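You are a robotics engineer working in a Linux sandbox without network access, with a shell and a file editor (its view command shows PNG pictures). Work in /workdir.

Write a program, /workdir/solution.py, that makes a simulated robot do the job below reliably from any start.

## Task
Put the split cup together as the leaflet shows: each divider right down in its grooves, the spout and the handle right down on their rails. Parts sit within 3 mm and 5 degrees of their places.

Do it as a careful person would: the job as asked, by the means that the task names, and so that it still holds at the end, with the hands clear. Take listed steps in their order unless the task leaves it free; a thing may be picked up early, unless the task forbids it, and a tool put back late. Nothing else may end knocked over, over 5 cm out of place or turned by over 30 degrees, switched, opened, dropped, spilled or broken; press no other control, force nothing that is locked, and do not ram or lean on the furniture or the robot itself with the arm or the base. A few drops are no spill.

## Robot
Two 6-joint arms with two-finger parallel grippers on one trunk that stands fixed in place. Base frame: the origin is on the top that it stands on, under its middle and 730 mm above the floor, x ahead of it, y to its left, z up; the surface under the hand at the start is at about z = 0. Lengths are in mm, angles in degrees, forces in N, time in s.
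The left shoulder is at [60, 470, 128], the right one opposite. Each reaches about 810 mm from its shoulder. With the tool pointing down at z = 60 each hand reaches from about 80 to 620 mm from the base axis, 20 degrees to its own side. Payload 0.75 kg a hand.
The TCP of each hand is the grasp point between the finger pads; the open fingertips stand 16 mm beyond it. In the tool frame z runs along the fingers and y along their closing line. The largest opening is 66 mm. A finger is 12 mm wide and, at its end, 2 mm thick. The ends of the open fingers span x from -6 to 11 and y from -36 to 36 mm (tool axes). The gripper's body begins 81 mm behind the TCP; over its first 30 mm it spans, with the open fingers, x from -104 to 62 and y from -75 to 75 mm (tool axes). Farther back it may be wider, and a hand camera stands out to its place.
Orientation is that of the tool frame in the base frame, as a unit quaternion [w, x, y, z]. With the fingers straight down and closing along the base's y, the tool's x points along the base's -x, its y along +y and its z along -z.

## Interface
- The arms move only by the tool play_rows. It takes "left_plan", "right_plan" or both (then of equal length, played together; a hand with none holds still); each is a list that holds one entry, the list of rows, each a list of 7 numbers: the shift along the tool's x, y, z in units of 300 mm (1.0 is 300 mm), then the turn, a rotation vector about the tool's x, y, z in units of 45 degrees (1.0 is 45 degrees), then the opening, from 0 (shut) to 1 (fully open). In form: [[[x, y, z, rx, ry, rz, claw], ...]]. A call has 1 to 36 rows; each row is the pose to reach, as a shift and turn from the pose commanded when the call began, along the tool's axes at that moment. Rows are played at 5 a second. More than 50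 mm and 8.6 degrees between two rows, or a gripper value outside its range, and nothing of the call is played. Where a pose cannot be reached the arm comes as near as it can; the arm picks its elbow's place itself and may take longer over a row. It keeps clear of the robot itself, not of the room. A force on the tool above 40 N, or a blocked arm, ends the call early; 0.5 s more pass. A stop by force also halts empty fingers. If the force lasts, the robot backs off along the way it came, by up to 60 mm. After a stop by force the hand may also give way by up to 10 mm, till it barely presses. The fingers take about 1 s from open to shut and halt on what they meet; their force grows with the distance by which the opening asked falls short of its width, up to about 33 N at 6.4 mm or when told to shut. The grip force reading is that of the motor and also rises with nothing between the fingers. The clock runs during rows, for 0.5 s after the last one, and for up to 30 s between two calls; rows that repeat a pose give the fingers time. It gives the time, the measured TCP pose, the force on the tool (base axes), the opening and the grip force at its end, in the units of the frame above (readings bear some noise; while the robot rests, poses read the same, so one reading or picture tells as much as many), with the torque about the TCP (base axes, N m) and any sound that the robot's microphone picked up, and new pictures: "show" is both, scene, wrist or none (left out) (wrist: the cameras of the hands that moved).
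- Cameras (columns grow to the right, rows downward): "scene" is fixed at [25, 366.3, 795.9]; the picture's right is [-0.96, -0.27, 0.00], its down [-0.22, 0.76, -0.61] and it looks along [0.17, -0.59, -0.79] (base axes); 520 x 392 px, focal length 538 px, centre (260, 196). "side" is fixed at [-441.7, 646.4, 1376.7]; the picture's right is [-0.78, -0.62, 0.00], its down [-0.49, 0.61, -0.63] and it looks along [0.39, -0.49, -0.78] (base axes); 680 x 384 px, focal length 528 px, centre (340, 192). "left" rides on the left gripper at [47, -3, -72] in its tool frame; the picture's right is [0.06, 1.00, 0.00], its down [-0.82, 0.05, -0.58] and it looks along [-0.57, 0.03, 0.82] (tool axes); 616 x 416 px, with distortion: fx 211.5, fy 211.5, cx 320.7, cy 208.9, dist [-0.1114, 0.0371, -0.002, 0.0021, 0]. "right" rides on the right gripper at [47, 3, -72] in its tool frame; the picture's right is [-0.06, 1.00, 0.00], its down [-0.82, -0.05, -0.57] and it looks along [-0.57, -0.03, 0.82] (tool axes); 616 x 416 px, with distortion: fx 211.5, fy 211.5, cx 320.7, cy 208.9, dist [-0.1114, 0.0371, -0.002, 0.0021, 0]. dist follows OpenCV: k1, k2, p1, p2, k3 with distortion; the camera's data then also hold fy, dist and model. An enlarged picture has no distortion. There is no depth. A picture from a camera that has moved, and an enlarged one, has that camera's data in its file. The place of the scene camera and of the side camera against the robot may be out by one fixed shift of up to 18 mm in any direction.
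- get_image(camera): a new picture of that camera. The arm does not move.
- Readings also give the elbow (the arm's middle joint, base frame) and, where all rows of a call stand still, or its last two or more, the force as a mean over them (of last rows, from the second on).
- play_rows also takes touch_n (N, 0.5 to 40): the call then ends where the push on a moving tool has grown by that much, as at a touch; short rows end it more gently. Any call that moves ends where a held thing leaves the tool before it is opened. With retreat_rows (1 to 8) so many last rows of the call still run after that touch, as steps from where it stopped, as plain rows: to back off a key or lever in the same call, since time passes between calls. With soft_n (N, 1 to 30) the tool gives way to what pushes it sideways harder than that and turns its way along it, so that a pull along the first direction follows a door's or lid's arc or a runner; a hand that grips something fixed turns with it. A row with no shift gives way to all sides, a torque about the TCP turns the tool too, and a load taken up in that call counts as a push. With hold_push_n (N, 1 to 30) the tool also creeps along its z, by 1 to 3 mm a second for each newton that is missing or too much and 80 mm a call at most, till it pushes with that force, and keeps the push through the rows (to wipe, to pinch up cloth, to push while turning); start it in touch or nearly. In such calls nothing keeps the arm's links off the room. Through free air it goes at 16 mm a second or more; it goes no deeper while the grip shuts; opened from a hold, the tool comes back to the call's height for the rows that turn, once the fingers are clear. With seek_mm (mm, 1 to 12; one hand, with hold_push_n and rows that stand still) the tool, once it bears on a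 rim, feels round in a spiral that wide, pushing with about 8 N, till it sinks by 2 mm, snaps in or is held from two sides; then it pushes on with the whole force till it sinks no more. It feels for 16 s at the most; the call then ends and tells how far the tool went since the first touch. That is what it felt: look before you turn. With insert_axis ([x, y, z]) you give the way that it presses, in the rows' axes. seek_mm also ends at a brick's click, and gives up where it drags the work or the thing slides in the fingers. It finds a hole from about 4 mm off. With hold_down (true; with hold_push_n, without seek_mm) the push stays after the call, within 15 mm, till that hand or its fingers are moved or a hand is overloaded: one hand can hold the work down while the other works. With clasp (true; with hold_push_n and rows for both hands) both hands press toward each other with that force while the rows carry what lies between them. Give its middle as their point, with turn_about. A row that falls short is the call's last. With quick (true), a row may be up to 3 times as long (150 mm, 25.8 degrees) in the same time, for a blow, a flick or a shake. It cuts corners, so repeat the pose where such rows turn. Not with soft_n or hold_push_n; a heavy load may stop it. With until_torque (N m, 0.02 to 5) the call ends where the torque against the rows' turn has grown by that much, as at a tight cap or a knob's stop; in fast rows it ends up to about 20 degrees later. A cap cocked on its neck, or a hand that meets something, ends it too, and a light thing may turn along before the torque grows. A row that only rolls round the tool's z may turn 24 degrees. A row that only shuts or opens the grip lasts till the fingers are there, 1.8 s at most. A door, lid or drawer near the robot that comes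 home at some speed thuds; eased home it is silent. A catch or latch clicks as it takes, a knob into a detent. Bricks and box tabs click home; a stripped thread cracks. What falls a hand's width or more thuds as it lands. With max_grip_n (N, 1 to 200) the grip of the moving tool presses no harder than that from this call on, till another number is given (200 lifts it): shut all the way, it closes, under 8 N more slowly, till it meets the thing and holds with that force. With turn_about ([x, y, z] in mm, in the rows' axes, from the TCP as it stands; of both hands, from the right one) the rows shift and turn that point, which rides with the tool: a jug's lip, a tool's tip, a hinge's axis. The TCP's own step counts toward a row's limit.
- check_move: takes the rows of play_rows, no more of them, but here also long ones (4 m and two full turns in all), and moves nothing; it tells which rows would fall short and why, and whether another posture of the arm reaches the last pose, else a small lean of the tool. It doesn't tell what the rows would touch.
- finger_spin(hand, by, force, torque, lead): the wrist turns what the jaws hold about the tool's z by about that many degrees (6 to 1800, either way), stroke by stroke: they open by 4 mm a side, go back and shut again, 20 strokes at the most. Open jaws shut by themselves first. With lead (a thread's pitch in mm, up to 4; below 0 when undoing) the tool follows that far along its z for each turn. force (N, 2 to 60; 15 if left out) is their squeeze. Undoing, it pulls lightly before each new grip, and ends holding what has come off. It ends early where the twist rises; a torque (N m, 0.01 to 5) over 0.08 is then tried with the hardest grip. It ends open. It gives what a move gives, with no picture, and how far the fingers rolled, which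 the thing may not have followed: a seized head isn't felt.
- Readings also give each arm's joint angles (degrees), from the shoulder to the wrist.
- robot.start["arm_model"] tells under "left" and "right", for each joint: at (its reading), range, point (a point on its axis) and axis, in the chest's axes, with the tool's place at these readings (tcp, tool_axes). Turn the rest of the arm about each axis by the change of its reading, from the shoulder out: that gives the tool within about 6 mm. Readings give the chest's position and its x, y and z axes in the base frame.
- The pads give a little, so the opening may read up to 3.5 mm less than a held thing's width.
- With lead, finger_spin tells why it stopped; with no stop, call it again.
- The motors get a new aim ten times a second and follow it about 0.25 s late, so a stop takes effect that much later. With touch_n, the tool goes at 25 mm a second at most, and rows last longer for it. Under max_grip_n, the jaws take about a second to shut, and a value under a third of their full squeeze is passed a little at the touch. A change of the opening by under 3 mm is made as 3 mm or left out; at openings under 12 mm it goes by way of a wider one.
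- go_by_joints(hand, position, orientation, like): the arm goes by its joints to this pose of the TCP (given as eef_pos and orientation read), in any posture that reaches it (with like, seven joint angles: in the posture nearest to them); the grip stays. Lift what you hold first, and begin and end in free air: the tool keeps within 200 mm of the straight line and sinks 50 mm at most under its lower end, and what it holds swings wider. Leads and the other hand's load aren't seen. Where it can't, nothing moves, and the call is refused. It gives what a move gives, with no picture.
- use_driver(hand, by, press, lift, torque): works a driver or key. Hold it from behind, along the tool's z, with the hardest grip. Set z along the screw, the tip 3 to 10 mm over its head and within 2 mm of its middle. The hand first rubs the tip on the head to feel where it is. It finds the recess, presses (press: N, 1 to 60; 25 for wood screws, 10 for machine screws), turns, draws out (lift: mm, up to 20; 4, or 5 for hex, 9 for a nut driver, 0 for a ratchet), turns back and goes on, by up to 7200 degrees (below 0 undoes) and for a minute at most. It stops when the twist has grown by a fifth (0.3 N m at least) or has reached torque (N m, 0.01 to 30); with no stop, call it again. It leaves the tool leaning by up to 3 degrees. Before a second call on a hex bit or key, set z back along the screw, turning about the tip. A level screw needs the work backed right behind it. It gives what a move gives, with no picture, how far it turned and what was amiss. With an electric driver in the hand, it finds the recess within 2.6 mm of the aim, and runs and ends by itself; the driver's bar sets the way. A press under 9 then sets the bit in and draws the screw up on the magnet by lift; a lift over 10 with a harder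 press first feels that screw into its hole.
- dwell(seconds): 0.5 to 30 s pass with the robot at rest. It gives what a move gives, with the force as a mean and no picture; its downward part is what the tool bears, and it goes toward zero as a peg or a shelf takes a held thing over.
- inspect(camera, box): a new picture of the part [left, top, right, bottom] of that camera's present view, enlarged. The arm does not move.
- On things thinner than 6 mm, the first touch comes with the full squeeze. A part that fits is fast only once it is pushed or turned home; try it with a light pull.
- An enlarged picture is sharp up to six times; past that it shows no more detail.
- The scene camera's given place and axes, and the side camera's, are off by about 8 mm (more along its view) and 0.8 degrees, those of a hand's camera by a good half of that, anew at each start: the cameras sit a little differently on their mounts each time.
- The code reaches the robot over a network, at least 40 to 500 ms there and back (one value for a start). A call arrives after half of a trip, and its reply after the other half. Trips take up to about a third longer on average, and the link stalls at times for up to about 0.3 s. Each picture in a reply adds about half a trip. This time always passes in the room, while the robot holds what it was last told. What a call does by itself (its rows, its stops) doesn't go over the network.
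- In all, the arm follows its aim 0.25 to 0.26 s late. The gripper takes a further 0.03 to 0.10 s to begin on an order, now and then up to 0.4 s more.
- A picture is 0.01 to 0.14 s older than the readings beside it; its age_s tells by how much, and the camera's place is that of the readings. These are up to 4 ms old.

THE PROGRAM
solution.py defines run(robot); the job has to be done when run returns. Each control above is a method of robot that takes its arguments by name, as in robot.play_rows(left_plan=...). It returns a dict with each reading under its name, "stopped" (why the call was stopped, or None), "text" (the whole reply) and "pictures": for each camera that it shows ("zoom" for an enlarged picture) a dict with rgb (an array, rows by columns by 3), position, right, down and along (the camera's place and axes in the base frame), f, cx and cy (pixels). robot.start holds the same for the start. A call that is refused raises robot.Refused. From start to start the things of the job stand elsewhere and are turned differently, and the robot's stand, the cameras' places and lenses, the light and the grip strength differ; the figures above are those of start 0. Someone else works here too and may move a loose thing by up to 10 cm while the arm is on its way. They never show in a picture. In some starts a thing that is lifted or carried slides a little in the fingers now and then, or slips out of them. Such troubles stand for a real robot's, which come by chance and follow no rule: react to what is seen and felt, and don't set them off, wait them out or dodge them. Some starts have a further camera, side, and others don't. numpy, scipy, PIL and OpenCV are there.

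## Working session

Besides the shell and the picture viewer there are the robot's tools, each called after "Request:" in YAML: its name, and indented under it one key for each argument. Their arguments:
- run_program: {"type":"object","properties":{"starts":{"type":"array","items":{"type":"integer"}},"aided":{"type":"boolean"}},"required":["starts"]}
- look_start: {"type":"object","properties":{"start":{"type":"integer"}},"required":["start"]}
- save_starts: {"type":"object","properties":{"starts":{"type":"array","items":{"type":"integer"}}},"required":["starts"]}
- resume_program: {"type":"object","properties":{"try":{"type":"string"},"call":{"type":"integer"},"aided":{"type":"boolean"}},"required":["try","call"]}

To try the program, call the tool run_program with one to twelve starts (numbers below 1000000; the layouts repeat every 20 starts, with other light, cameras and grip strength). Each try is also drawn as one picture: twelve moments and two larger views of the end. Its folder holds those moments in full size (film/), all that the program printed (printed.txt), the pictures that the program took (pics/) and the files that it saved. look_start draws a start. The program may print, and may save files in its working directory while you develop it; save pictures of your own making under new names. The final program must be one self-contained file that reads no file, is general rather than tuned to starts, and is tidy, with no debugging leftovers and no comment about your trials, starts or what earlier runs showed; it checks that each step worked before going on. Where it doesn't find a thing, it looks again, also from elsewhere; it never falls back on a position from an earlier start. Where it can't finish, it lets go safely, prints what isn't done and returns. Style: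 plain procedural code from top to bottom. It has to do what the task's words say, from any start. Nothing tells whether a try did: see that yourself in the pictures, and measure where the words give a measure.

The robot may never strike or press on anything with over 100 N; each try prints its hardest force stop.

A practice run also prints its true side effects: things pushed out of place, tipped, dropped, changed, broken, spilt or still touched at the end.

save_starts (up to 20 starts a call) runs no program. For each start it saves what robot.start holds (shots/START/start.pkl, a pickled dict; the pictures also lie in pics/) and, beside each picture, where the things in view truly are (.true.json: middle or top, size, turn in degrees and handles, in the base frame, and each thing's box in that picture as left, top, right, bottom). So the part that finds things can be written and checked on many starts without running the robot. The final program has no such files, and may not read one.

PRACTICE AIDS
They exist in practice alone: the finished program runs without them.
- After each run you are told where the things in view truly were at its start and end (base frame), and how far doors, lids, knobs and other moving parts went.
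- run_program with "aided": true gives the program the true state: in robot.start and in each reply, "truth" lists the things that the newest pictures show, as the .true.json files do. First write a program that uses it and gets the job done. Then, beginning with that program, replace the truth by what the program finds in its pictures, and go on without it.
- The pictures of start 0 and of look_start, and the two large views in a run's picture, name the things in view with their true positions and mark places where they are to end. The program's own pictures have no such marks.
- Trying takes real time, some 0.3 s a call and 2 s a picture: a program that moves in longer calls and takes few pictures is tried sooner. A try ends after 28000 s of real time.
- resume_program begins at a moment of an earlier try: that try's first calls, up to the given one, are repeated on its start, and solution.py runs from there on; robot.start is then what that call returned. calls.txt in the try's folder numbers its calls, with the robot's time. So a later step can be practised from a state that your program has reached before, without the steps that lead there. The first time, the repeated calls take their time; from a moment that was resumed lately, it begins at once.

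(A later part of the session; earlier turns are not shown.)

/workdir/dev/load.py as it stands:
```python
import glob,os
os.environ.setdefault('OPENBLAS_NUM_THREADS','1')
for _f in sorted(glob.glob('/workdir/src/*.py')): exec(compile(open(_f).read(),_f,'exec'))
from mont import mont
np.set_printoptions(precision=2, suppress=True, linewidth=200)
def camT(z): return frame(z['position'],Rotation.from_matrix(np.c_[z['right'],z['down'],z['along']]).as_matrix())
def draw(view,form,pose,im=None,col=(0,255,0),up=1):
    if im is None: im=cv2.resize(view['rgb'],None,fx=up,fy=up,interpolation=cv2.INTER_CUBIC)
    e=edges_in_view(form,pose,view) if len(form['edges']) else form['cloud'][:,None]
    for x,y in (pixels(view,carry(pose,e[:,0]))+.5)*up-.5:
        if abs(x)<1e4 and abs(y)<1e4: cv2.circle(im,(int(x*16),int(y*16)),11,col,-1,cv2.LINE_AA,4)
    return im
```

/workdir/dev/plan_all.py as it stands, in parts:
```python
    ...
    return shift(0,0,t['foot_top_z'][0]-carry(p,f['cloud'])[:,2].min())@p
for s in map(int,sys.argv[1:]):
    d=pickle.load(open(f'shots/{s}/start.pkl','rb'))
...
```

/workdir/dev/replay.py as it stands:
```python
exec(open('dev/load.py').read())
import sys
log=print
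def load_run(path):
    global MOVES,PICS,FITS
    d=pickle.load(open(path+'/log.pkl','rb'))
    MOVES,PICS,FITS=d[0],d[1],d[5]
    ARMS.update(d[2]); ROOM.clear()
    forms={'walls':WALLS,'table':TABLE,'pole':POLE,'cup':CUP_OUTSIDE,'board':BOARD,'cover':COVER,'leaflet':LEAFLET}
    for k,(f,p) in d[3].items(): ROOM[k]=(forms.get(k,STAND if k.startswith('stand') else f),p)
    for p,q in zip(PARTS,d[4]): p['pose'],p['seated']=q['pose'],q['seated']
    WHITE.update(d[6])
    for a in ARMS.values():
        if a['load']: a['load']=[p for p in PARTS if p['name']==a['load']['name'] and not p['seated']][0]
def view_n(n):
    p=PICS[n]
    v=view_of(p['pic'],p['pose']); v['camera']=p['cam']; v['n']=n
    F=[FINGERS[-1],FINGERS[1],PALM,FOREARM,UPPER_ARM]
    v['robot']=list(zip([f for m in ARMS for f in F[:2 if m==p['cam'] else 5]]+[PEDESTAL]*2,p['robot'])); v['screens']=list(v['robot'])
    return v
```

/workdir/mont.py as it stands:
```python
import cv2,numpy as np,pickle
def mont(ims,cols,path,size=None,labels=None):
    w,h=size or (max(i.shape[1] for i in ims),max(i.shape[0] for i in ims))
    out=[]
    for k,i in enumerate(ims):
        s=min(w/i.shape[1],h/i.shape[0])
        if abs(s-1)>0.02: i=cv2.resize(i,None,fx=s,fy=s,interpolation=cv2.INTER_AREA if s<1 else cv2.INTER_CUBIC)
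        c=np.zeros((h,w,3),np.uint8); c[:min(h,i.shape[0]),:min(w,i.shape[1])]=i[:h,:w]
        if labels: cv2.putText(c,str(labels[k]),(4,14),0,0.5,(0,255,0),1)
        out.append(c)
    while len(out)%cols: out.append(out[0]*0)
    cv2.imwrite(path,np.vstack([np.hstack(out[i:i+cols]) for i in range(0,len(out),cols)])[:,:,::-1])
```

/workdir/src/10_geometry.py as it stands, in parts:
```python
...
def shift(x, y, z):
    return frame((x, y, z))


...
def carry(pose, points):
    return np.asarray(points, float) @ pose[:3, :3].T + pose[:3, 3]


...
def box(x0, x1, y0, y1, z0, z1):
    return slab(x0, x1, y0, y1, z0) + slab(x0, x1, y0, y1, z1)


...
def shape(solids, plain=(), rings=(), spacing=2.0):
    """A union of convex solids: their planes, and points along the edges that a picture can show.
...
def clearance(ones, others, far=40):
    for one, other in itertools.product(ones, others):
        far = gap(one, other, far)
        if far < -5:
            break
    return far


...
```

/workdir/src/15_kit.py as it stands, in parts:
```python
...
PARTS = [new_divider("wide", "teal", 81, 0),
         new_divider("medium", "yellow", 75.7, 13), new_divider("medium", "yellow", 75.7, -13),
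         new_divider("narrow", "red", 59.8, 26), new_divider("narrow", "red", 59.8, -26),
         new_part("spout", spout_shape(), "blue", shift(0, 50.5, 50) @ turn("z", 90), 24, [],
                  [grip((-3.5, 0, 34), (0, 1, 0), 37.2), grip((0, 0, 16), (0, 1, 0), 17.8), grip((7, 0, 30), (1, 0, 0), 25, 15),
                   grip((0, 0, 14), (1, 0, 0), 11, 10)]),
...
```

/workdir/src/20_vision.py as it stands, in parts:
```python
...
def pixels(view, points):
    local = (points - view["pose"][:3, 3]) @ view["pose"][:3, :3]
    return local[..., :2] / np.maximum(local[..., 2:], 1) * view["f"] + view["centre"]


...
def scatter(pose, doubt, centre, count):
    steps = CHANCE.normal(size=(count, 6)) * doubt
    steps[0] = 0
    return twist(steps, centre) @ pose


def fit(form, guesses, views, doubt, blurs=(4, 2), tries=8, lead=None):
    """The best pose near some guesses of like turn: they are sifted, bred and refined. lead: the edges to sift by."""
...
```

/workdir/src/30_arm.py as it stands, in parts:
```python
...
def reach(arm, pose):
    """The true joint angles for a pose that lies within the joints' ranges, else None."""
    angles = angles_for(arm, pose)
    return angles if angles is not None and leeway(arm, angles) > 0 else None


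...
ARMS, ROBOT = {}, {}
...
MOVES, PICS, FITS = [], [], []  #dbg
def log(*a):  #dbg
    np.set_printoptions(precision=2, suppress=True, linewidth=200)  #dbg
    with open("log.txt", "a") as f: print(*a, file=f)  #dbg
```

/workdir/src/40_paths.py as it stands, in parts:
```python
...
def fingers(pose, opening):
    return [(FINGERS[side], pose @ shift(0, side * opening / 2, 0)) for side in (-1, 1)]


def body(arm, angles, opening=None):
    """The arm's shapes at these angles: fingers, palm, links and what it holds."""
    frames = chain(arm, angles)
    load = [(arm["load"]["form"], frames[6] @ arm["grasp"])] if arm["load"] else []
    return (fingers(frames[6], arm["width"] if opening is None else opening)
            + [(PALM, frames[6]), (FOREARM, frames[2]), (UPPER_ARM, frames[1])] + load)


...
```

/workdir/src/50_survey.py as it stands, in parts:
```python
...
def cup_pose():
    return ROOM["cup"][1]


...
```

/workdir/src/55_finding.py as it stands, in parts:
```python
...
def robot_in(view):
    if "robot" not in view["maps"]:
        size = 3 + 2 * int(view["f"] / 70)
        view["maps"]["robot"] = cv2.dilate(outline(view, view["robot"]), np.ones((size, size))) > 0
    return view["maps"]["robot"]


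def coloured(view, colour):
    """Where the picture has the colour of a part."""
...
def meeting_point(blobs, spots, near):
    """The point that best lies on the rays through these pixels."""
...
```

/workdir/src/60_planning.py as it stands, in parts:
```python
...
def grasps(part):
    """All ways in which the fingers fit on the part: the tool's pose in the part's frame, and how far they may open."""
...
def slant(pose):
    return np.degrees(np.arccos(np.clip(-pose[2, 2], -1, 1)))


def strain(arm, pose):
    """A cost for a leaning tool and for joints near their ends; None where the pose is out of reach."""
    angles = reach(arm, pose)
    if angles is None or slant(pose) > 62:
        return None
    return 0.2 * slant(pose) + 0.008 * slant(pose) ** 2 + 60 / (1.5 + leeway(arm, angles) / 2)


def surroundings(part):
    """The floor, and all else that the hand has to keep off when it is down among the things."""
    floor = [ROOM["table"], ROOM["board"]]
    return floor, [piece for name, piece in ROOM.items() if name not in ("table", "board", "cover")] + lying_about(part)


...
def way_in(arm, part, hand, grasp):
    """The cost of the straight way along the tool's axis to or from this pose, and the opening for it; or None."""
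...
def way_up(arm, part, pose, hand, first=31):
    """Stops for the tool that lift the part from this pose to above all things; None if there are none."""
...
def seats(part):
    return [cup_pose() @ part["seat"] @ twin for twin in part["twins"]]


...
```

```bash
cd /workdir && grep -v "^sight\|blobs\|^spot" runs/011_start14/log.txt | cut -c1-150 | sed -e 's/  */ /g' | head -60; echo ...;  grep -v "^sight\|blobs\|^spot" runs/011_start14/log.txt | cut -c1-150 | sed -e 's/  */ /g' | tail -48
```

```text
cup scene [216.62 -56.22 10.99] -0.5833354141026146 0.9339019189765458
errors [ -0.99 0.3 -0.07 0.91 -3.52 1.45 -10.5 -3.08 1.16 0.84 -1.26 4.95 0.61 0.34 0.26]
errors [-0.82 0.07 -0.07 0.92 -3.35 -0.61 -8.17 -1.93 0.9 1.59 0.08 8.76 0.03 -0.66 -0.52]
cup at [231.23 -52.17 11. ] -0.5833354141026146
leaflet [435.96 -29.7 0. ] [433.99 -30.05 0. ] 0.7535561428729282 [6.15] 0.46464646464646464
found wide divider [18, 19] 0.78 [183.42 79.3 62.13] 89.6 [0.01 0.01 1. ] 15.1
found medium divider [22, 23] 0.77 [329.01 157.66 60.34] 89.3 [0.01 0.02 1. ] 13.5
found spout [28, 29] 0.77 [366.68 24.33 33.28] -15.9 [ 0.02 -0. 1. ] 13.1
found medium divider [31, 32] 0.84 [ 255.39 -262.47 58.5 ] 89.4 [0. 0.01 1. ] 11.9
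found narrow divider [33, 34] 0.85 [ 180.2 -186.97 57.87] 89.3 [ 0. -0. 1.] 11.3
found narrow divider [35, 36] 0.77 [258.3 157.35 59.5 ] 89.9 [-0. -0. 1.] 12.9
found handle [38] 0.88 [ 155.92 -468.65 35.83] 91.0 [ 1. 0. -0.04] 12.1
PLAN wide divider right 53 w 3 slant 10 10 short 2 open 21 21 t 177.9 cpu 42
 fit wide divider [39] 0.84 filled 1479 0.93
 before grasp [-1.03 1.03 1.8 -0.57 -0.05 -0.24]
 settled 1 [-1. 0.19 -1.32 -0.18 -0.08 0.17]
 not settled [-1.17 -0.1 0.43 0.2 -0.05 -0.13]
 settled 2 [ 0.39 0.18 0.54 0.32 -0.11 0.02]
 grasp miss [ 0.39 0.18 0.54 0.32 -0.11 0.02] width 1.8 of 3 [-0.2 -2. 1.9]
 cup left 40 0.86 [-0.47 -1.7 2.21 -0.19 -0.1 -0.19]
 cup left 41 0.86 [-0.74 -2.16 1.88 -0.4 0.12 -0.15]
 fit wide divider [40, 41] 0.84 filled 44864 1.0
 in hand 0.84 [ 0.15 3.88 -1.56 0.74 -0.32 0.31]
 not settled [-0.45 1.03 3.31 0.41 -0. -0.14]
 not settled [ 0.07 -1.53 -0.25 -0.24 0.08 -0.03]
 cup left 42 0.83 [-0.96 -1.89 1.51 -0.33 0.16 -0.1 ]
 fit wide divider [42] 0.96 filled 5840 1.0
 in hand 0.96 [ 0.42 -0.87 -0.43 -0.06 -0.04 -0.16]
 fit wide divider [40, 42] 0.88 filled 40547 1.0
 in hand 0.88 [ 0.3 -0.23 -0.12 -0.08 -0.06 -0.07]
 settled 6 [-0.16 0.01 0.03 -0.08 -0.11 0.14]
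 entered 67.7 [ -1.19 0.26 -67.68 1.28 -0.51 0.14] [-2.6 -7.2 -2.3]
 down 58.5 [ -0.14 -0.01 -58.47 0.35 -0.15 0.18] [ 5. 10.4 2.1] 1.8
 down 47.0 [ 0.25 0.11 -46.95 0.01 0.04 0.12] [2.9 7.8 2.1] 1.8
 down 35.0 [ -0.32 -0.64 -35.05 0.03 0.05 -0.17] [-1.2 0.8 3. ] 1.8
 down 23.9 [ -0.77 -0.19 -23.94 0.04 0.11 -0.09] [-0.3 2.3 2.9] 1.8
 down 11.9 [ -0.61 0.14 -11.94 -0.02 0.07 0.04] [0.4 1.7 2.9] 1.8
 down 5.3 [-0.91 -1.29 -5.3 -0.35 0.28 -0.02] [2.3 1. 9.6] 1.8
 down 5.3 [-0.9 -1.58 -5.34 -0.49 0.06 -0.06] [ 0.2 2.7 10.1] 1.8
 down 5.3 [-1.22 -2.4 -5.32 -0.76 0.11 0.03] [ 2.2 0.9 12. ] 1.8
 cup left 43 0.93 [ 0.88 0.73 -0.29 0.21 -0.03 -0.06]
 cup left 44 0.92 [ 0.55 0.01 1.73 -0.03 -0.04 -0.1 ]
 fit wide divider [43, 44] 0.98 filled 0 0
 fit wide divider [43, 44] 0.97 filled 0 0
 fit wide divider [43, 44] 0.58 filled 0 0
 sits wide divider 0.98 [-0.26 0.8 0.96 0.07 -0.01 0. ]
PLAN medium divider right 82 w 3 slant 0 0 short 6 open 21 9 t 301.6 cpu 48
 fit medium divider [45] 0.88 filled 2098 0.85
 before grasp [-0.06 -0.66 0.59 -0.44 1.15 0.04]
 settled 0 [ 0.36 0.13 0.73 0.02 0.03 -0.01]
 settled 0 [-0.68 0.4 0.62 -0. 0.04 0.09]
 settled 1 [0.2 0.33 0.52 0.07 0.25 0.12]
 grasp miss [0.2 0.33 0.52 0.07 0.25 0.12] width 1.8 of 3 [ 1.7 3.3 -0.1]
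 cup left 46 0.84 [-0.2 -1.05 2.13 -0.15 0.19 -0.54]
 cup left 47 0.85 [-1.37 0.58 -0.1 0.13 0.14 -0.42]
 fit medium divider [46, 47] 0.78 filled 34127 0.98
 in hand 0.78 [-0.43 0.35 -0.4 0.54 0.09 0.2 ]
 settled 3 [-0.4 0.68 1.62 0.25 0.1 -0.03]
 settled 1 [-0.27 0.28 1.17 0.08 -0.05 -0.05]
 cup left 48 0.86 [-1.35 0.56 -0.21 0.09 0.15 -0.5 ]
...
 fit narrow divider [64] 0.97 filled 8321 0.91
 in hand 0.97 [-0.25 0.43 -0.29 -0.06 0.12 0.09]
 fit narrow divider [64] 0.97 filled 8321 0.91
 in hand 0.97 [-0.25 0.43 -0.29 -0.06 0.12 0.09]
 settled 10 [ 0.5 0.7 1.07 0.09 -0.09 0.11]
 entered 73.2 [ -0.29 0.28 -73.16 -0.43 -0.01 0.1 ] [0.1 0.6 2.4]
 down 66.7 [ 0.15 -0.33 -66.67 -0.17 -0.13 0.14] [ 4.3 -14.6 3. ] 1.8
 down 61.1 [ 0.02 -0.01 -61.11 -0.04 -0.11 -0.04] [ 5.5 -14.5 2.8] 1.8
 down 48.4 [ -0.34 -0.09 -48.41 -0.06 -0.03 -0.15] [ 4.8 -14.4 3.6] 1.8
 down 35.6 [ -0.07 -0.06 -35.6 -0.01 -0.01 -0.15] [ 4.3 -14.6 1.9] 1.8
 down 26.1 [ 0.71 0.24 -26.14 0.09 -0.03 0. ] [ 0.8 -1. 1.7] 1.8
 down 14.8 [ 0.89 0.12 -14.8 0.12 -0.24 0.15] [-0.3 0.5 1.7] 1.8
 down 6.4 [ 0.12 -0.1 -6.42 0.11 -0.04 0.11] [ 1.4 -2.2 2.2] 1.8
 cup right 65 0.91 [ 0.64 -1.07 0.25 -0.2 0.13 0.06]
 cup right 66 0.92 [ 0.58 -1.04 0.1 -0.06 0.06 -0.14]
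 fit narrow divider [65, 66] 0.94 filled 78 0.99
 fit narrow divider [65, 66] 0.94 filled 78 0.99
 fit narrow divider [65, 66] 0.94 filled 78 0.99
 sits narrow divider 0.94 [-0.02 -0.54 0.99 -0.06 -0.23 0.06]
PLAN spout left 49 w 37.2 slant 0 0 short 2 open 55.2 55.2 t 675.8 cpu 77
 fit spout [67] 0.75 filled 21068 0.99
 before grasp [-1.07 -2.28 -0.65 0.04 0.05 0.6 ]
 settled 0 [ 0.78 -0.11 -0.9 -0.04 0.1 0.06]
 settled 0 [-0. -0.09 -0.65 0.13 0.23 0.01]
 settled 1 [-0.64 -0.33 1.12 -0.19 0.02 -0.06]
 grasp miss [-0.64 -0.33 1.12 -0.19 0.02 -0.06] width 35.6 of 37.2 [-4.4 5.5 1.2]
 cup right 68 0.93 [ 0.34 -0.84 0.34 -0.04 0.06 0.08]
 fit spout [68] 0.89 filled 5458 0.93
 in hand 0.89 [-1.08 3.08 -0.88 -0.12 0.21 -0.3 ]
 settled 1 [-0.21 0.22 0.6 -0.01 0.06 0.18]
 settled 2 [-0.45 -0.13 1.24 -0.17 -0.1 0.07]
 cup right 69 0.91 [ 0.51 -0.88 0.37 -0.17 0.02 0.12]
 fit spout [69] 0.92 filled 5236 0.91
 in hand 0.92 [ 0.26 -0.04 -0.11 0.25 -0.12 -0.19]
 fit spout [69] 0.92 filled 5236 0.91
 in hand 0.92 [ 0.26 -0.04 -0.11 0.25 -0.12 -0.19]
 settled 4 [-0.64 -0.05 0.91 -0.07 0.14 -0.13]
 entered 18.7 [ -0.09 -1.41 -18.72 -1.03 -0.21 -0.11] [0.1 3.1 4.1]
 down 13.9 [ 0.15 -1.36 -13.86 -0.31 -0.06 0.17] [ 5.5 -11.2 1.7] 35.6
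 down 8.1 [-0.05 -1.32 -8.07 -0.25 -0.03 0.16] [-0.2 0.4 3.4] 35.6
 down -0.2 [ 0.06 -1.25 0.24 -0.27 -0.04 0.17] [ 0.7 -0.4 2.8] 35.6
 cup right 70 0.92 [ 0.3 -0.68 0.23 0.01 0.18 0.1 ]
 cup right 71 0.95 [ 0.56 -0.71 0.26 -0.01 0.06 -0.03]
 fit spout [70, 71] 0.9 filled 9890 0.97
 fit spout [70, 71] 0.9 filled 9890 0.97
 fit spout [70, 71] 0.9 filled 9885 0.97
 sits spout 0.9 [ 0.35 -0.43 -0.07 -0.24 -0.14 0.06]
END the handle couldn't be fitted ['handle']
```

View /workdir/runs/011_start14/film.png

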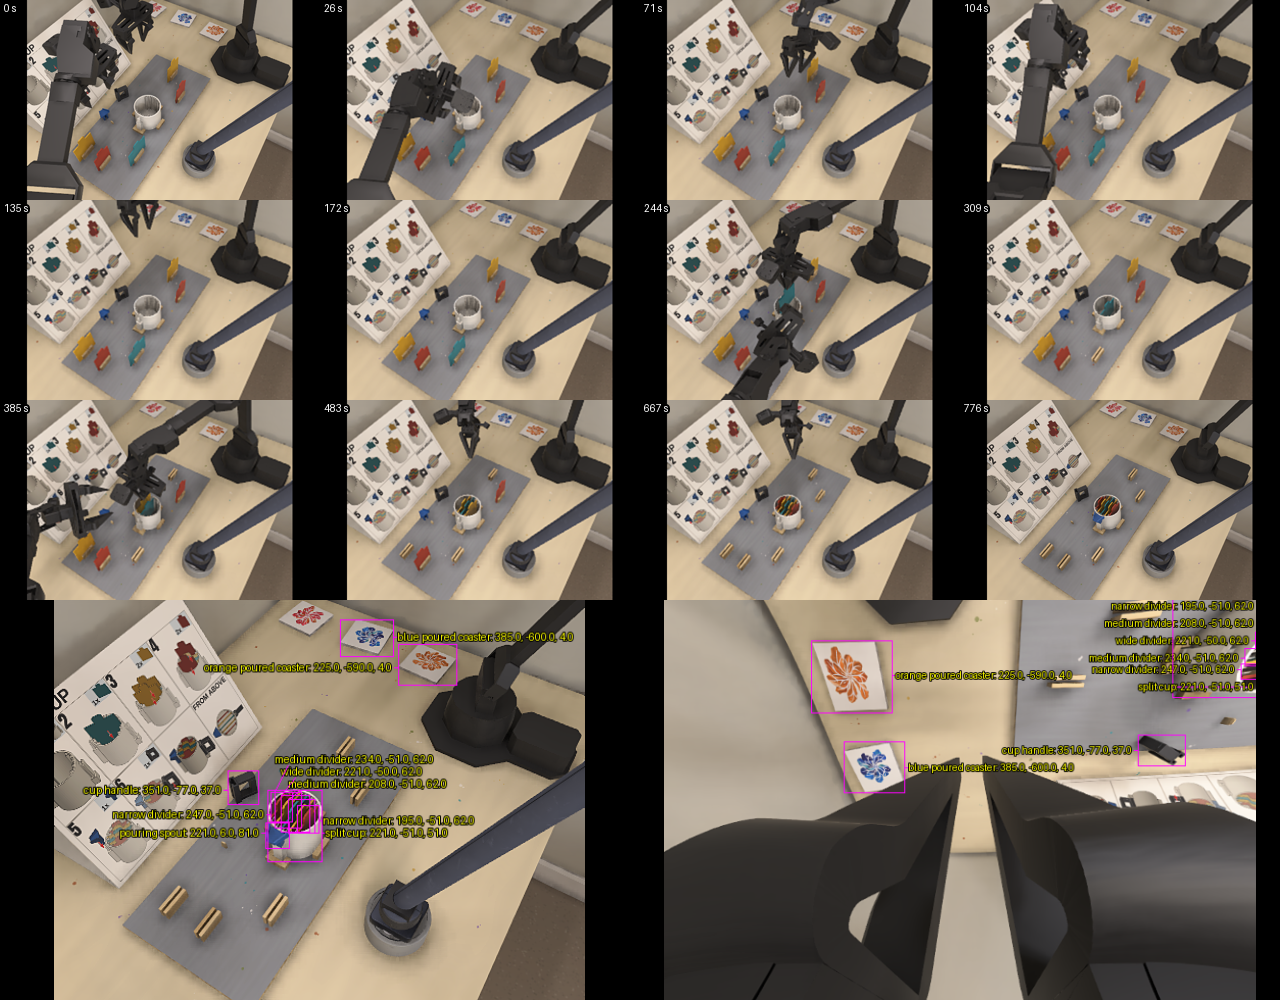

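```bash
cd /workdir
grep "PLAN\|in hand\|entered\|sits\|not settled\|STOP" runs/011_start14/log.txt | sed -e 's/  */ /g' | cut -c1-130 | sed -n 9,45p; grep -B1 "cup .* [0-9]* 0" runs/011_start14/log.txt | grep down | sed -e 's/  */ /g'; grep -h "spot handle" runs/011_start14/log.txt; python - <<'EOF'
import json
d=json.load(open('/workdir/shots/14/pics/000_scene.true.json'))
print({k:(v if k!='things' else v[0]) for k,v in d.items()})
EOF
```

```text
 sits wide divider 0.98 [-0.26 0.8 0.96 0.07 -0.01 0. ]
PLAN medium divider right 82 w 3 slant 0 0 short 6 open 21 9 t 301.6 cpu 48
 in hand 0.78 [-0.43 0.35 -0.4 0.54 0.09 0.2 ]
 in hand 0.94 [-0.39 -0.96 0.23 -0.34 0.12 0.06]
 in hand 0.78 [ 0.03 -0. 0.1 -0.03 -0.12 0.06]
 entered 71.2 [ -0.18 0.92 -71.15 0.96 -0.3 -0.1 ] [-0.5 2.2 2.3]
 sits medium divider 0.87 [ 0.37 0.31 0.93 0.15 -0.15 -0.03]
PLAN medium divider left 97 w 3 slant 10 10 short 6 open 21 9 t 407.6 cpu 56
 in hand 0.95 [-1.16 0.44 -0.17 0.31 0.32 0. ]
 in hand 0.95 [-0.51 1.31 -0.52 0.22 -0.01 -0.15]
 in hand 0.95 [-0.51 1.31 -0.52 0.22 -0.01 -0.15]
 entered 74.2 [ -1.6 0.74 -74.22 -0.41 0.3 -0.07] [ 0.5 -0.4 3.9]
 sits medium divider 0.98 [-0.13 -0.46 1.05 -0.03 -0.1 0.28]
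PLAN narrow divider right 82 w 3 slant 0 0 short 6 open 21 9 t 492.3 cpu 62
 in hand 0.82 [-0.96 1.32 0.86 0.21 -0.06 0.07]
 in hand 0.95 [ 0.59 -1.44 -0.72 -0.72 -0.32 -0.02]
 in hand 0.88 [ 0.41 -0.48 -0.81 -0.34 -0.28 0.14]
 entered 70.0 [ 0.37 1.42 -69.96 1.19 -0.53 -0.08] [-1.4 -2.8 0.9]
 sits narrow divider 0.92 [ 0.22 0.28 0.96 0.09 -0.1 -0.04]
PLAN narrow divider left 96 w 3 slant 10 10 short 6 open 21 9 t 585.0 cpu 70
 in hand 0.91 [-1.07 1.78 -4.25 0.57 0.11 -0.13]
 in hand 0.97 [-0.25 0.43 -0.29 -0.06 0.12 0.09]
 in hand 0.97 [-0.25 0.43 -0.29 -0.06 0.12 0.09]
 entered 73.2 [ -0.29 0.28 -73.16 -0.43 -0.01 0.1 ] [0.1 0.6 2.4]
 sits narrow divider 0.94 [-0.02 -0.54 0.99 -0.06 -0.23 0.06]
PLAN spout left 49 w 37.2 slant 0 0 short 2 open 55.2 55.2 t 675.8 cpu 77
 in hand 0.89 [-1.08 3.08 -0.88 -0.12 0.21 -0.3 ]
 in hand 0.92 [ 0.26 -0.04 -0.11 0.25 -0.12 -0.19]
 in hand 0.92 [ 0.26 -0.04 -0.11 0.25 -0.12 -0.19]
 entered 18.7 [ -0.09 -1.41 -18.72 -1.03 -0.21 -0.11] [0.1 3.1 4.1]
 sits spout 0.9 [ 0.35 -0.43 -0.07 -0.24 -0.14 0.06]
 down 5.3 [-1.22 -2.4 -5.32 -0.76 0.11 0.03] [ 2.2 0.9 12. ] 1.8
 down 6.5 [-0.64 0.37 -6.53 -0.02 0.02 -0.05] [0. 1.1 3.1] 1.8
 down 6.9 [ 0.42 0.32 -6.86 0.1 -0.04 -0.23] [-0.4 1. 3.1] 1.8
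 down 6.7 [ 0.65 -0.14 -6.68 -0.08 0.18 -0.08] [1.1 1.3 3.1] 1.8
 down 6.4 [ 0.12 -0.1 -6.42 0.11 -0.04 0.11] [ 1.4 -2.2 2.2] 1.8
 down -0.2 [ 0.06 -1.25 0.24 -0.27 -0.04 0.17] [ 0.7 -0.4 2.8] 35.6
spot handle [ 171.23 -407.17   35.  ] 0.88
spot handle [ 171.23 -407.17   35.  ] 0.88
spot handle [361.23 -92.17   8.  ] 0.63
spot handle [ 186.23 -342.17  105.  ] 0.54
{'time_s': 0.0, 'things': {'name': 'narrow divider', 'centre': [170.0, -185.0, 58.0], 'size': [60.0, 3.0, 93.0], 'yaw': -90.0, 'tilt': 0, 'foot_top_z': [11.0, 104.0], 'box': [291, 156, 311, 203]}}
```

```bash
cd /workdir && cat > dev/t1.py <<'EOF'
exec(open('dev/replay.py').read())
load_run('runs/011_start14')
ims=[]
for n in (16,17,37,38):
    v=view_n(n); im=v['rgb'].copy()
    im[robot_in(v)]=im[robot_in(v)]//2+np.uint8([0,60,0])
    im[coloured(v,'black')>0]=(255,0,255)
    if n>20: im=draw(v,PARTS[6]['form'],PARTS[6]['pose'],im)
    ims.append(im)
mont(ims,2,'v/a.png')
EOF
python dev/t1.py
```

```text
(no output)
```

View /workdir/v/a.png

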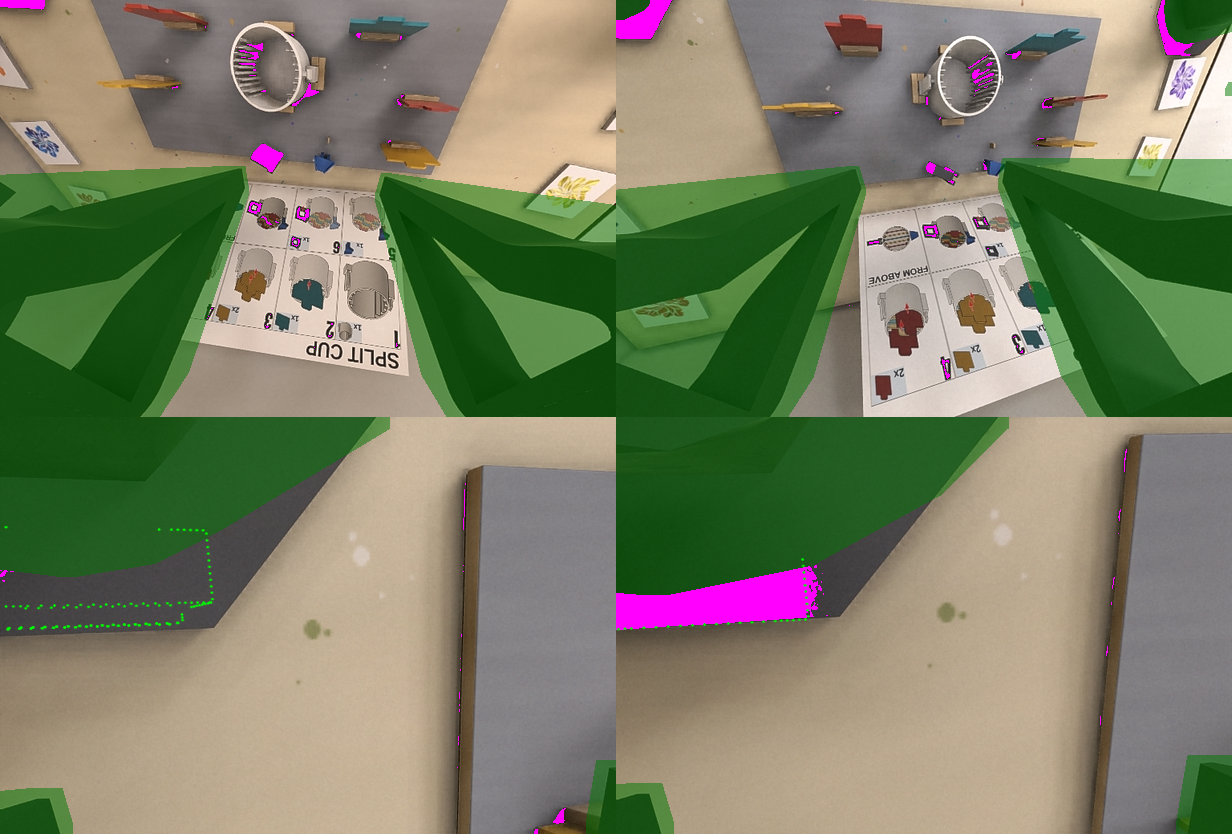

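```bash
cd /workdir && cat > dev/t1.py <<'EOF'
exec(open('dev/replay.py').read())
import json
for s in range(20):
    th={(t['name'],tuple(t['centre'])):t for f in glob.glob(f'shots/{s}/pics/*.true.json') for t in json.load(open(f))['things']}
    c=np.array([t for t in th.values() if t['name']=='split cup'][0]['centre'])*[1,1,0]
    print(s,c[:2],' '.join(f"{t['name'].split()[-1][:4]} {(t['centre']-c).astype(int)} y{t['yaw']:.0f} t{t['tilt']}" for t in sorted(th.values(),key=lambda t:t['name']) if t['name'].split()[-1] in('spout','handle','leaflet')))
load_run('runs/010_start14')
B=[dict(pose=PICS[n]['pose'],f=PICS[n]['pic']['f'],centre=view_n(n)['centre']) for n in (28,29)]
for a,b in (((372,73),(915-616,85)),):
    p=meeting_point(B,[np.array(a),np.array(b)],np.array([320,20,25.])); print(carry(inv(cup_pose()),p))
EOF
python dev/t1.py
```

```text
0 [ 220. -100.] hand [101 -68  37] y57 t0 spou [168  91  13] y-164 t90 leaf [288  34 133] y-90 t0
1 [170.  50.] hand [ 93 -95  37] y171 t0 spou [120 107  31] y7 t0 leaf [291  90 133] y-89 t0
2 [270. -50.] hand [125 -71  37] y-56 t0 spou [81 91 31] y-150 t0 leaf [279 -12 133] y-85 t0
3 [220. -50.] hand [136 -28  37] y-53 t0 spou [138 102  31] y-120 t0 leaf [283 -13 133] y-89 t0
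4 [ 270. -100.] hand [138 -92  37] y175 t0 spou [133  79  31] y-147 t0 leaf [280  58 133] y-92 t0
5 [220. -50.] hand [102 -73  37] y-144 t0 spou [125  53  31] y-166 t0 leaf [278   2 133] y-87 t0
6 [220. -50.] hand [ 140 -116   37] y-146 t0 spou [117  25  31] y-19 t0 leaf [288 -69 133] y-92 t0
7 [320.   0.] hand [ 117 -151   37] y87 t0 spou [117 106  31] y-45 t0 leaf [278   2 133] y-95 t0
8 [ 270. -100.] hand [182 -65  10] y88 t90 spou [138 109  31] y-2 t0 leaf [304  71 133] y-88 t0
9 [ 270. -100.] hand [174 -73  10] y97 t90 spou [129  36  31] y-175 t0 leaf [297  15 133] y-87 t0
10 [ 320. -100.] hand [ 113 -104   37] y-61 t0 spou [169  79  11] y67 t80 leaf [289 -58 133] y-88 t0
11 [170.  50.] hand [  80 -129   37] y45 t0 spou [60 89 31] y-58 t0 leaf [283  40 133] y-95 t0
12 [220. -50.] hand [  77 -115   37] y96 t0 spou [169  45   8] y-2 t63 leaf [ 295 -122  133] y-87 t0
13 [270.   0.] hand [104 -38  37] y-12 t0 spou [126 114  31] y-88 t0 leaf [283 -54 133] y-92 t0
14 [220. -50.] hand [131 -27  37] y-118 t0 spou [134  75  31] y-15 t0 leaf [298  26 133] y-89 t0
15 [220. -50.] hand [135 -43  37] y-43 t0 spou [139  72  31] y-107 t0 leaf [278 -25 133] y-89 t0
16 [220.   0.] hand [  54 -127   37] y131 t0 spou [140 107  31] y50 t0 leaf [281  27 133] y-91 t0
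17 [270.  50.] hand [ 126 -118   37] y23 t0 spou [92 56 31] y37 t0
18 [ 320. -100.] hand [ 100 -142   37] y-66 t0 spou [80 47 31] y39 t0 leaf [292 -47 133] y-88 t0
19 [ 220. -100.] hand [  68 -135   37] y157 t0 spou [ 63 104  31] y-44 t0 leaf [297  -8 133] y-86 t0
[94.32 84.4   3.24]
```

```bash
cd /workdir && sed -e '/^    out=\[\]/,$d' dev/plan_all.py | sed -e 's/^for s in map(int,sys.argv\[1:\]):/def set_layout(s):/' > dev/layout.py && cat > dev/t1.py <<'EOF'
exec(open('dev/layout.py').read())
for s in (0,10,12):
    set_layout(s)
    for p in PARTS[:5]: p['pose']=seats(p)[0]
    p=PARTS[5]; print(s,p['pose'][:3].round(2).tolist())
    floor,things=surroundings(p)
    from collections import Counter
    C=Counter()
    for arm in ARMS.values():
        for g in grasps(p):
            hand=p['pose']@g['hand']
            if strain(arm,hand) is None: C[g['width'],'reach']+=1; continue
            w=way_in(arm,p,hand,g)
            if not w:
                op=g['width']+g['spares'][-1]
                under=clearance(fingers(hand,op),floor,8); beside=clearance(fingers(hand,op),things,10); room=clearance(body(arm,reach(arm,hand))[2:],floor+things,25)
                C[g['width'],'under' if under<-.3 else 'beside' if beside<1.5 else 'room' if room<9 else 'way']+=1; continue
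            u=way_up(arm,p,p['pose'],hand)
            C[g['width'],'ok' if u else 'up']+=1
            if u: print('  ',arm['name'],g['width'],round(slant(hand)),round(w[0]),w[1],g['hand'][:3,2].round(2))
    print(sorted(C.items()))
EOF
python dev/t1.py
```

```text
0 [[-0.0, 0.28, 0.96, 368.77], [-0.0, -0.96, 0.28, -14.51], [1.0, 0.0, 0.0, 5.5]]
   right 17.8 10 27 35.8 [-0.98  0.    0.17]
   right 17.8 10 26 35.8 [-0.98  0.    0.17]
[((11, 'reach'), 36), ((17.8, 'ok'), 2), ((17.8, 'reach'), 16), ((17.8, 'room'), 4), ((17.8, 'under'), 2), ((17.8, 'way'), 4), ((25, 'reach'), 252), ((37.2, 'beside'), 12), ((37.2, 'reach'), 228), ((37.2, 'under'), 12)]
10 [[0.36, -0.32, -0.88, 503.97], [0.86, -0.25, 0.45, -35.96], [-0.37, -0.91, 0.18, -3.86]]
[((11, 'reach'), 36), ((17.8, 'reach'), 28), ((25, 'reach'), 234), ((25, 'under'), 18), ((37.2, 'reach'), 252)]
12 [[0.46, 0.03, 0.89, 368.04], [-0.02, 1.0, -0.03, -4.27], [-0.89, 0.0, 0.46, -7.12]]
   left 37.2 27 20 55.2 [ 1.  0. -0.]
   left 37.2 27 17 55.2 [ 1.  0. -0.]
   left 37.2 27 16 55.2 [ 1.  0. -0.]
   left 37.2 17 29 55.2 [ 0.98  0.   -0.17]
   left 37.2 17 22 55.2 [ 0.98  0.   -0.17]
   left 37.2 17 19 55.2 [ 0.98  0.   -0.17]
   right 37.2 27 20 55.2 [ 1.  0. -0.]
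   right 37.2 27 17 55.2 [ 1.  0. -0.]
   right 37.2 27 16 55.2 [ 1.  0. -0.]
   right 37.2 17 29 55.2 [ 0.98  0.   -0.17]
   right 37.2 17 22 55.2 [ 0.98  0.   -0.17]
   right 37.2 17 19 55.2 [ 0.98  0.   -0.17]
   right 37.2 7 27 55.2 [ 0.94  0.   -0.34]
   right 37.2 7 24 55.2 [ 0.94  0.   -0.34]
   right 37.2 7 23 55.2 [ 0.94  0.   -0.34]
[((11, 'reach'), 36), ((17.8, 'reach'), 12), ((17.8, 'room'), 2), ((17.8, 'under'), 14), ((25, 'reach'), 252), ((37.2, 'ok'), 15), ((37.2, 'reach'), 192), ((37.2, 'room'), 36), ((37.2, 'up'), 3), ((37.2, 'way'), 6)]
```

```bash
cd /workdir && cat > dev/t2.py <<'EOF'
exec(open('dev/load.py').read())
d=pickle.load(open('runs/008_start10/log.pkl','rb'))
P=d[1]
ims=[P[n]['pic']['rgb'] for n in (28,29)]
d=pickle.load(open('runs/011_start14/log.pkl','rb'))
ims+=[d[1][n]['pic']['rgb'] for n in (67,69)]
mont(ims,2,'v/a.png')
EOF
python dev/t2.py
```

```text
(no output)
```

View /workdir/v/a.png

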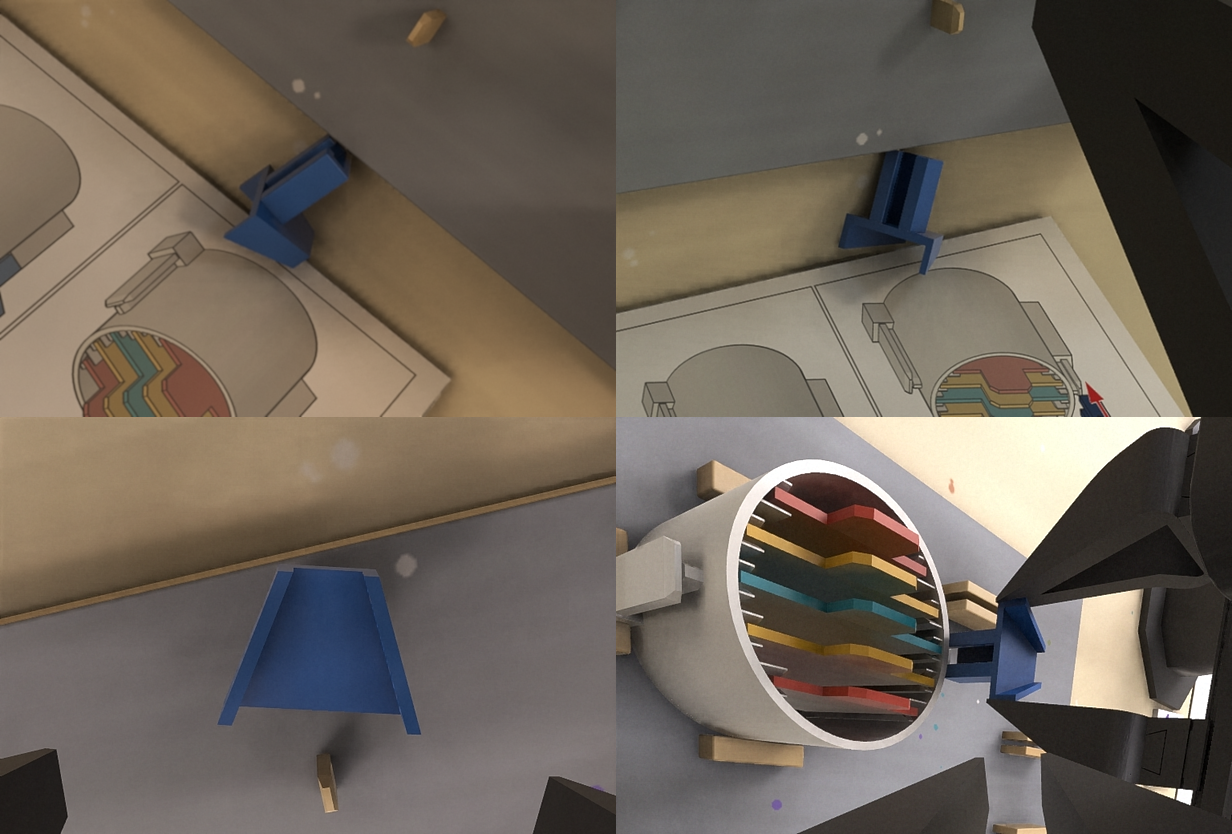

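```bash
cd /workdir
cat > dev/t1.py <<'EOF'
exec(open('dev/replay.py').read())
load_run('runs/011_start14')
ims=[];best=[]
V=[view_n(n) for n in (67,28,29)]
c=cup_pose()
for h in (14,18,22,26):
  for (a,b) in ((4.5,1.5),(5,2),(4,2)):
    F=shape([box(-a,a,-b,b,0,h)],spacing=1)
    r=[]
    for v in V:
        g=c@shift(93,82,0)
        p,s=fit(F,scatter(g,[4,4,0,0,0,1],g[:3,3],2000),[v],[8,8,.01,.01,.01,1],blurs=(8,4,2)); r.append((s,p))
    best.append((sum(x[0] for x in r),h,a,b,F,r))
best.sort(key=lambda x:-x[0])
for s,h,a,b,F,r in best[:3]: print(round(s,2),h,a,b,[carry(inv(c),p[:3,3]) for _,p in r])
s,h,a,b,F,r=best[0]
for v,(_,p) in zip(V,r):
    x,y=pixels(v,carry(p,(0,0,8))).astype(int); im=draw(v,F,p,up=3); ims.append(im[max(0,3*y-150):3*y+150,3*x-150:3*x+150])
mont(ims,3,'v/a.png')
EOF
python dev/t1.py
```

```text
2.36 14 4.5 1.5 [array([95.65, 81.45, -0.03]), array([95.41, 84.12, -0.02]), array([93.78, 76.83,  0.02])]
2.14 14 5 2 [array([95.75, 81.44, -0.02]), array([95.96, 83.85, -0.  ]), array([94.01, 77.67, -0.  ])]
2.06 18 4.5 1.5 [array([97.61, 81.25,  0.06]), array([95.09, 84.14,  0.  ]), array([93.59, 74.76,  0.02])]
```

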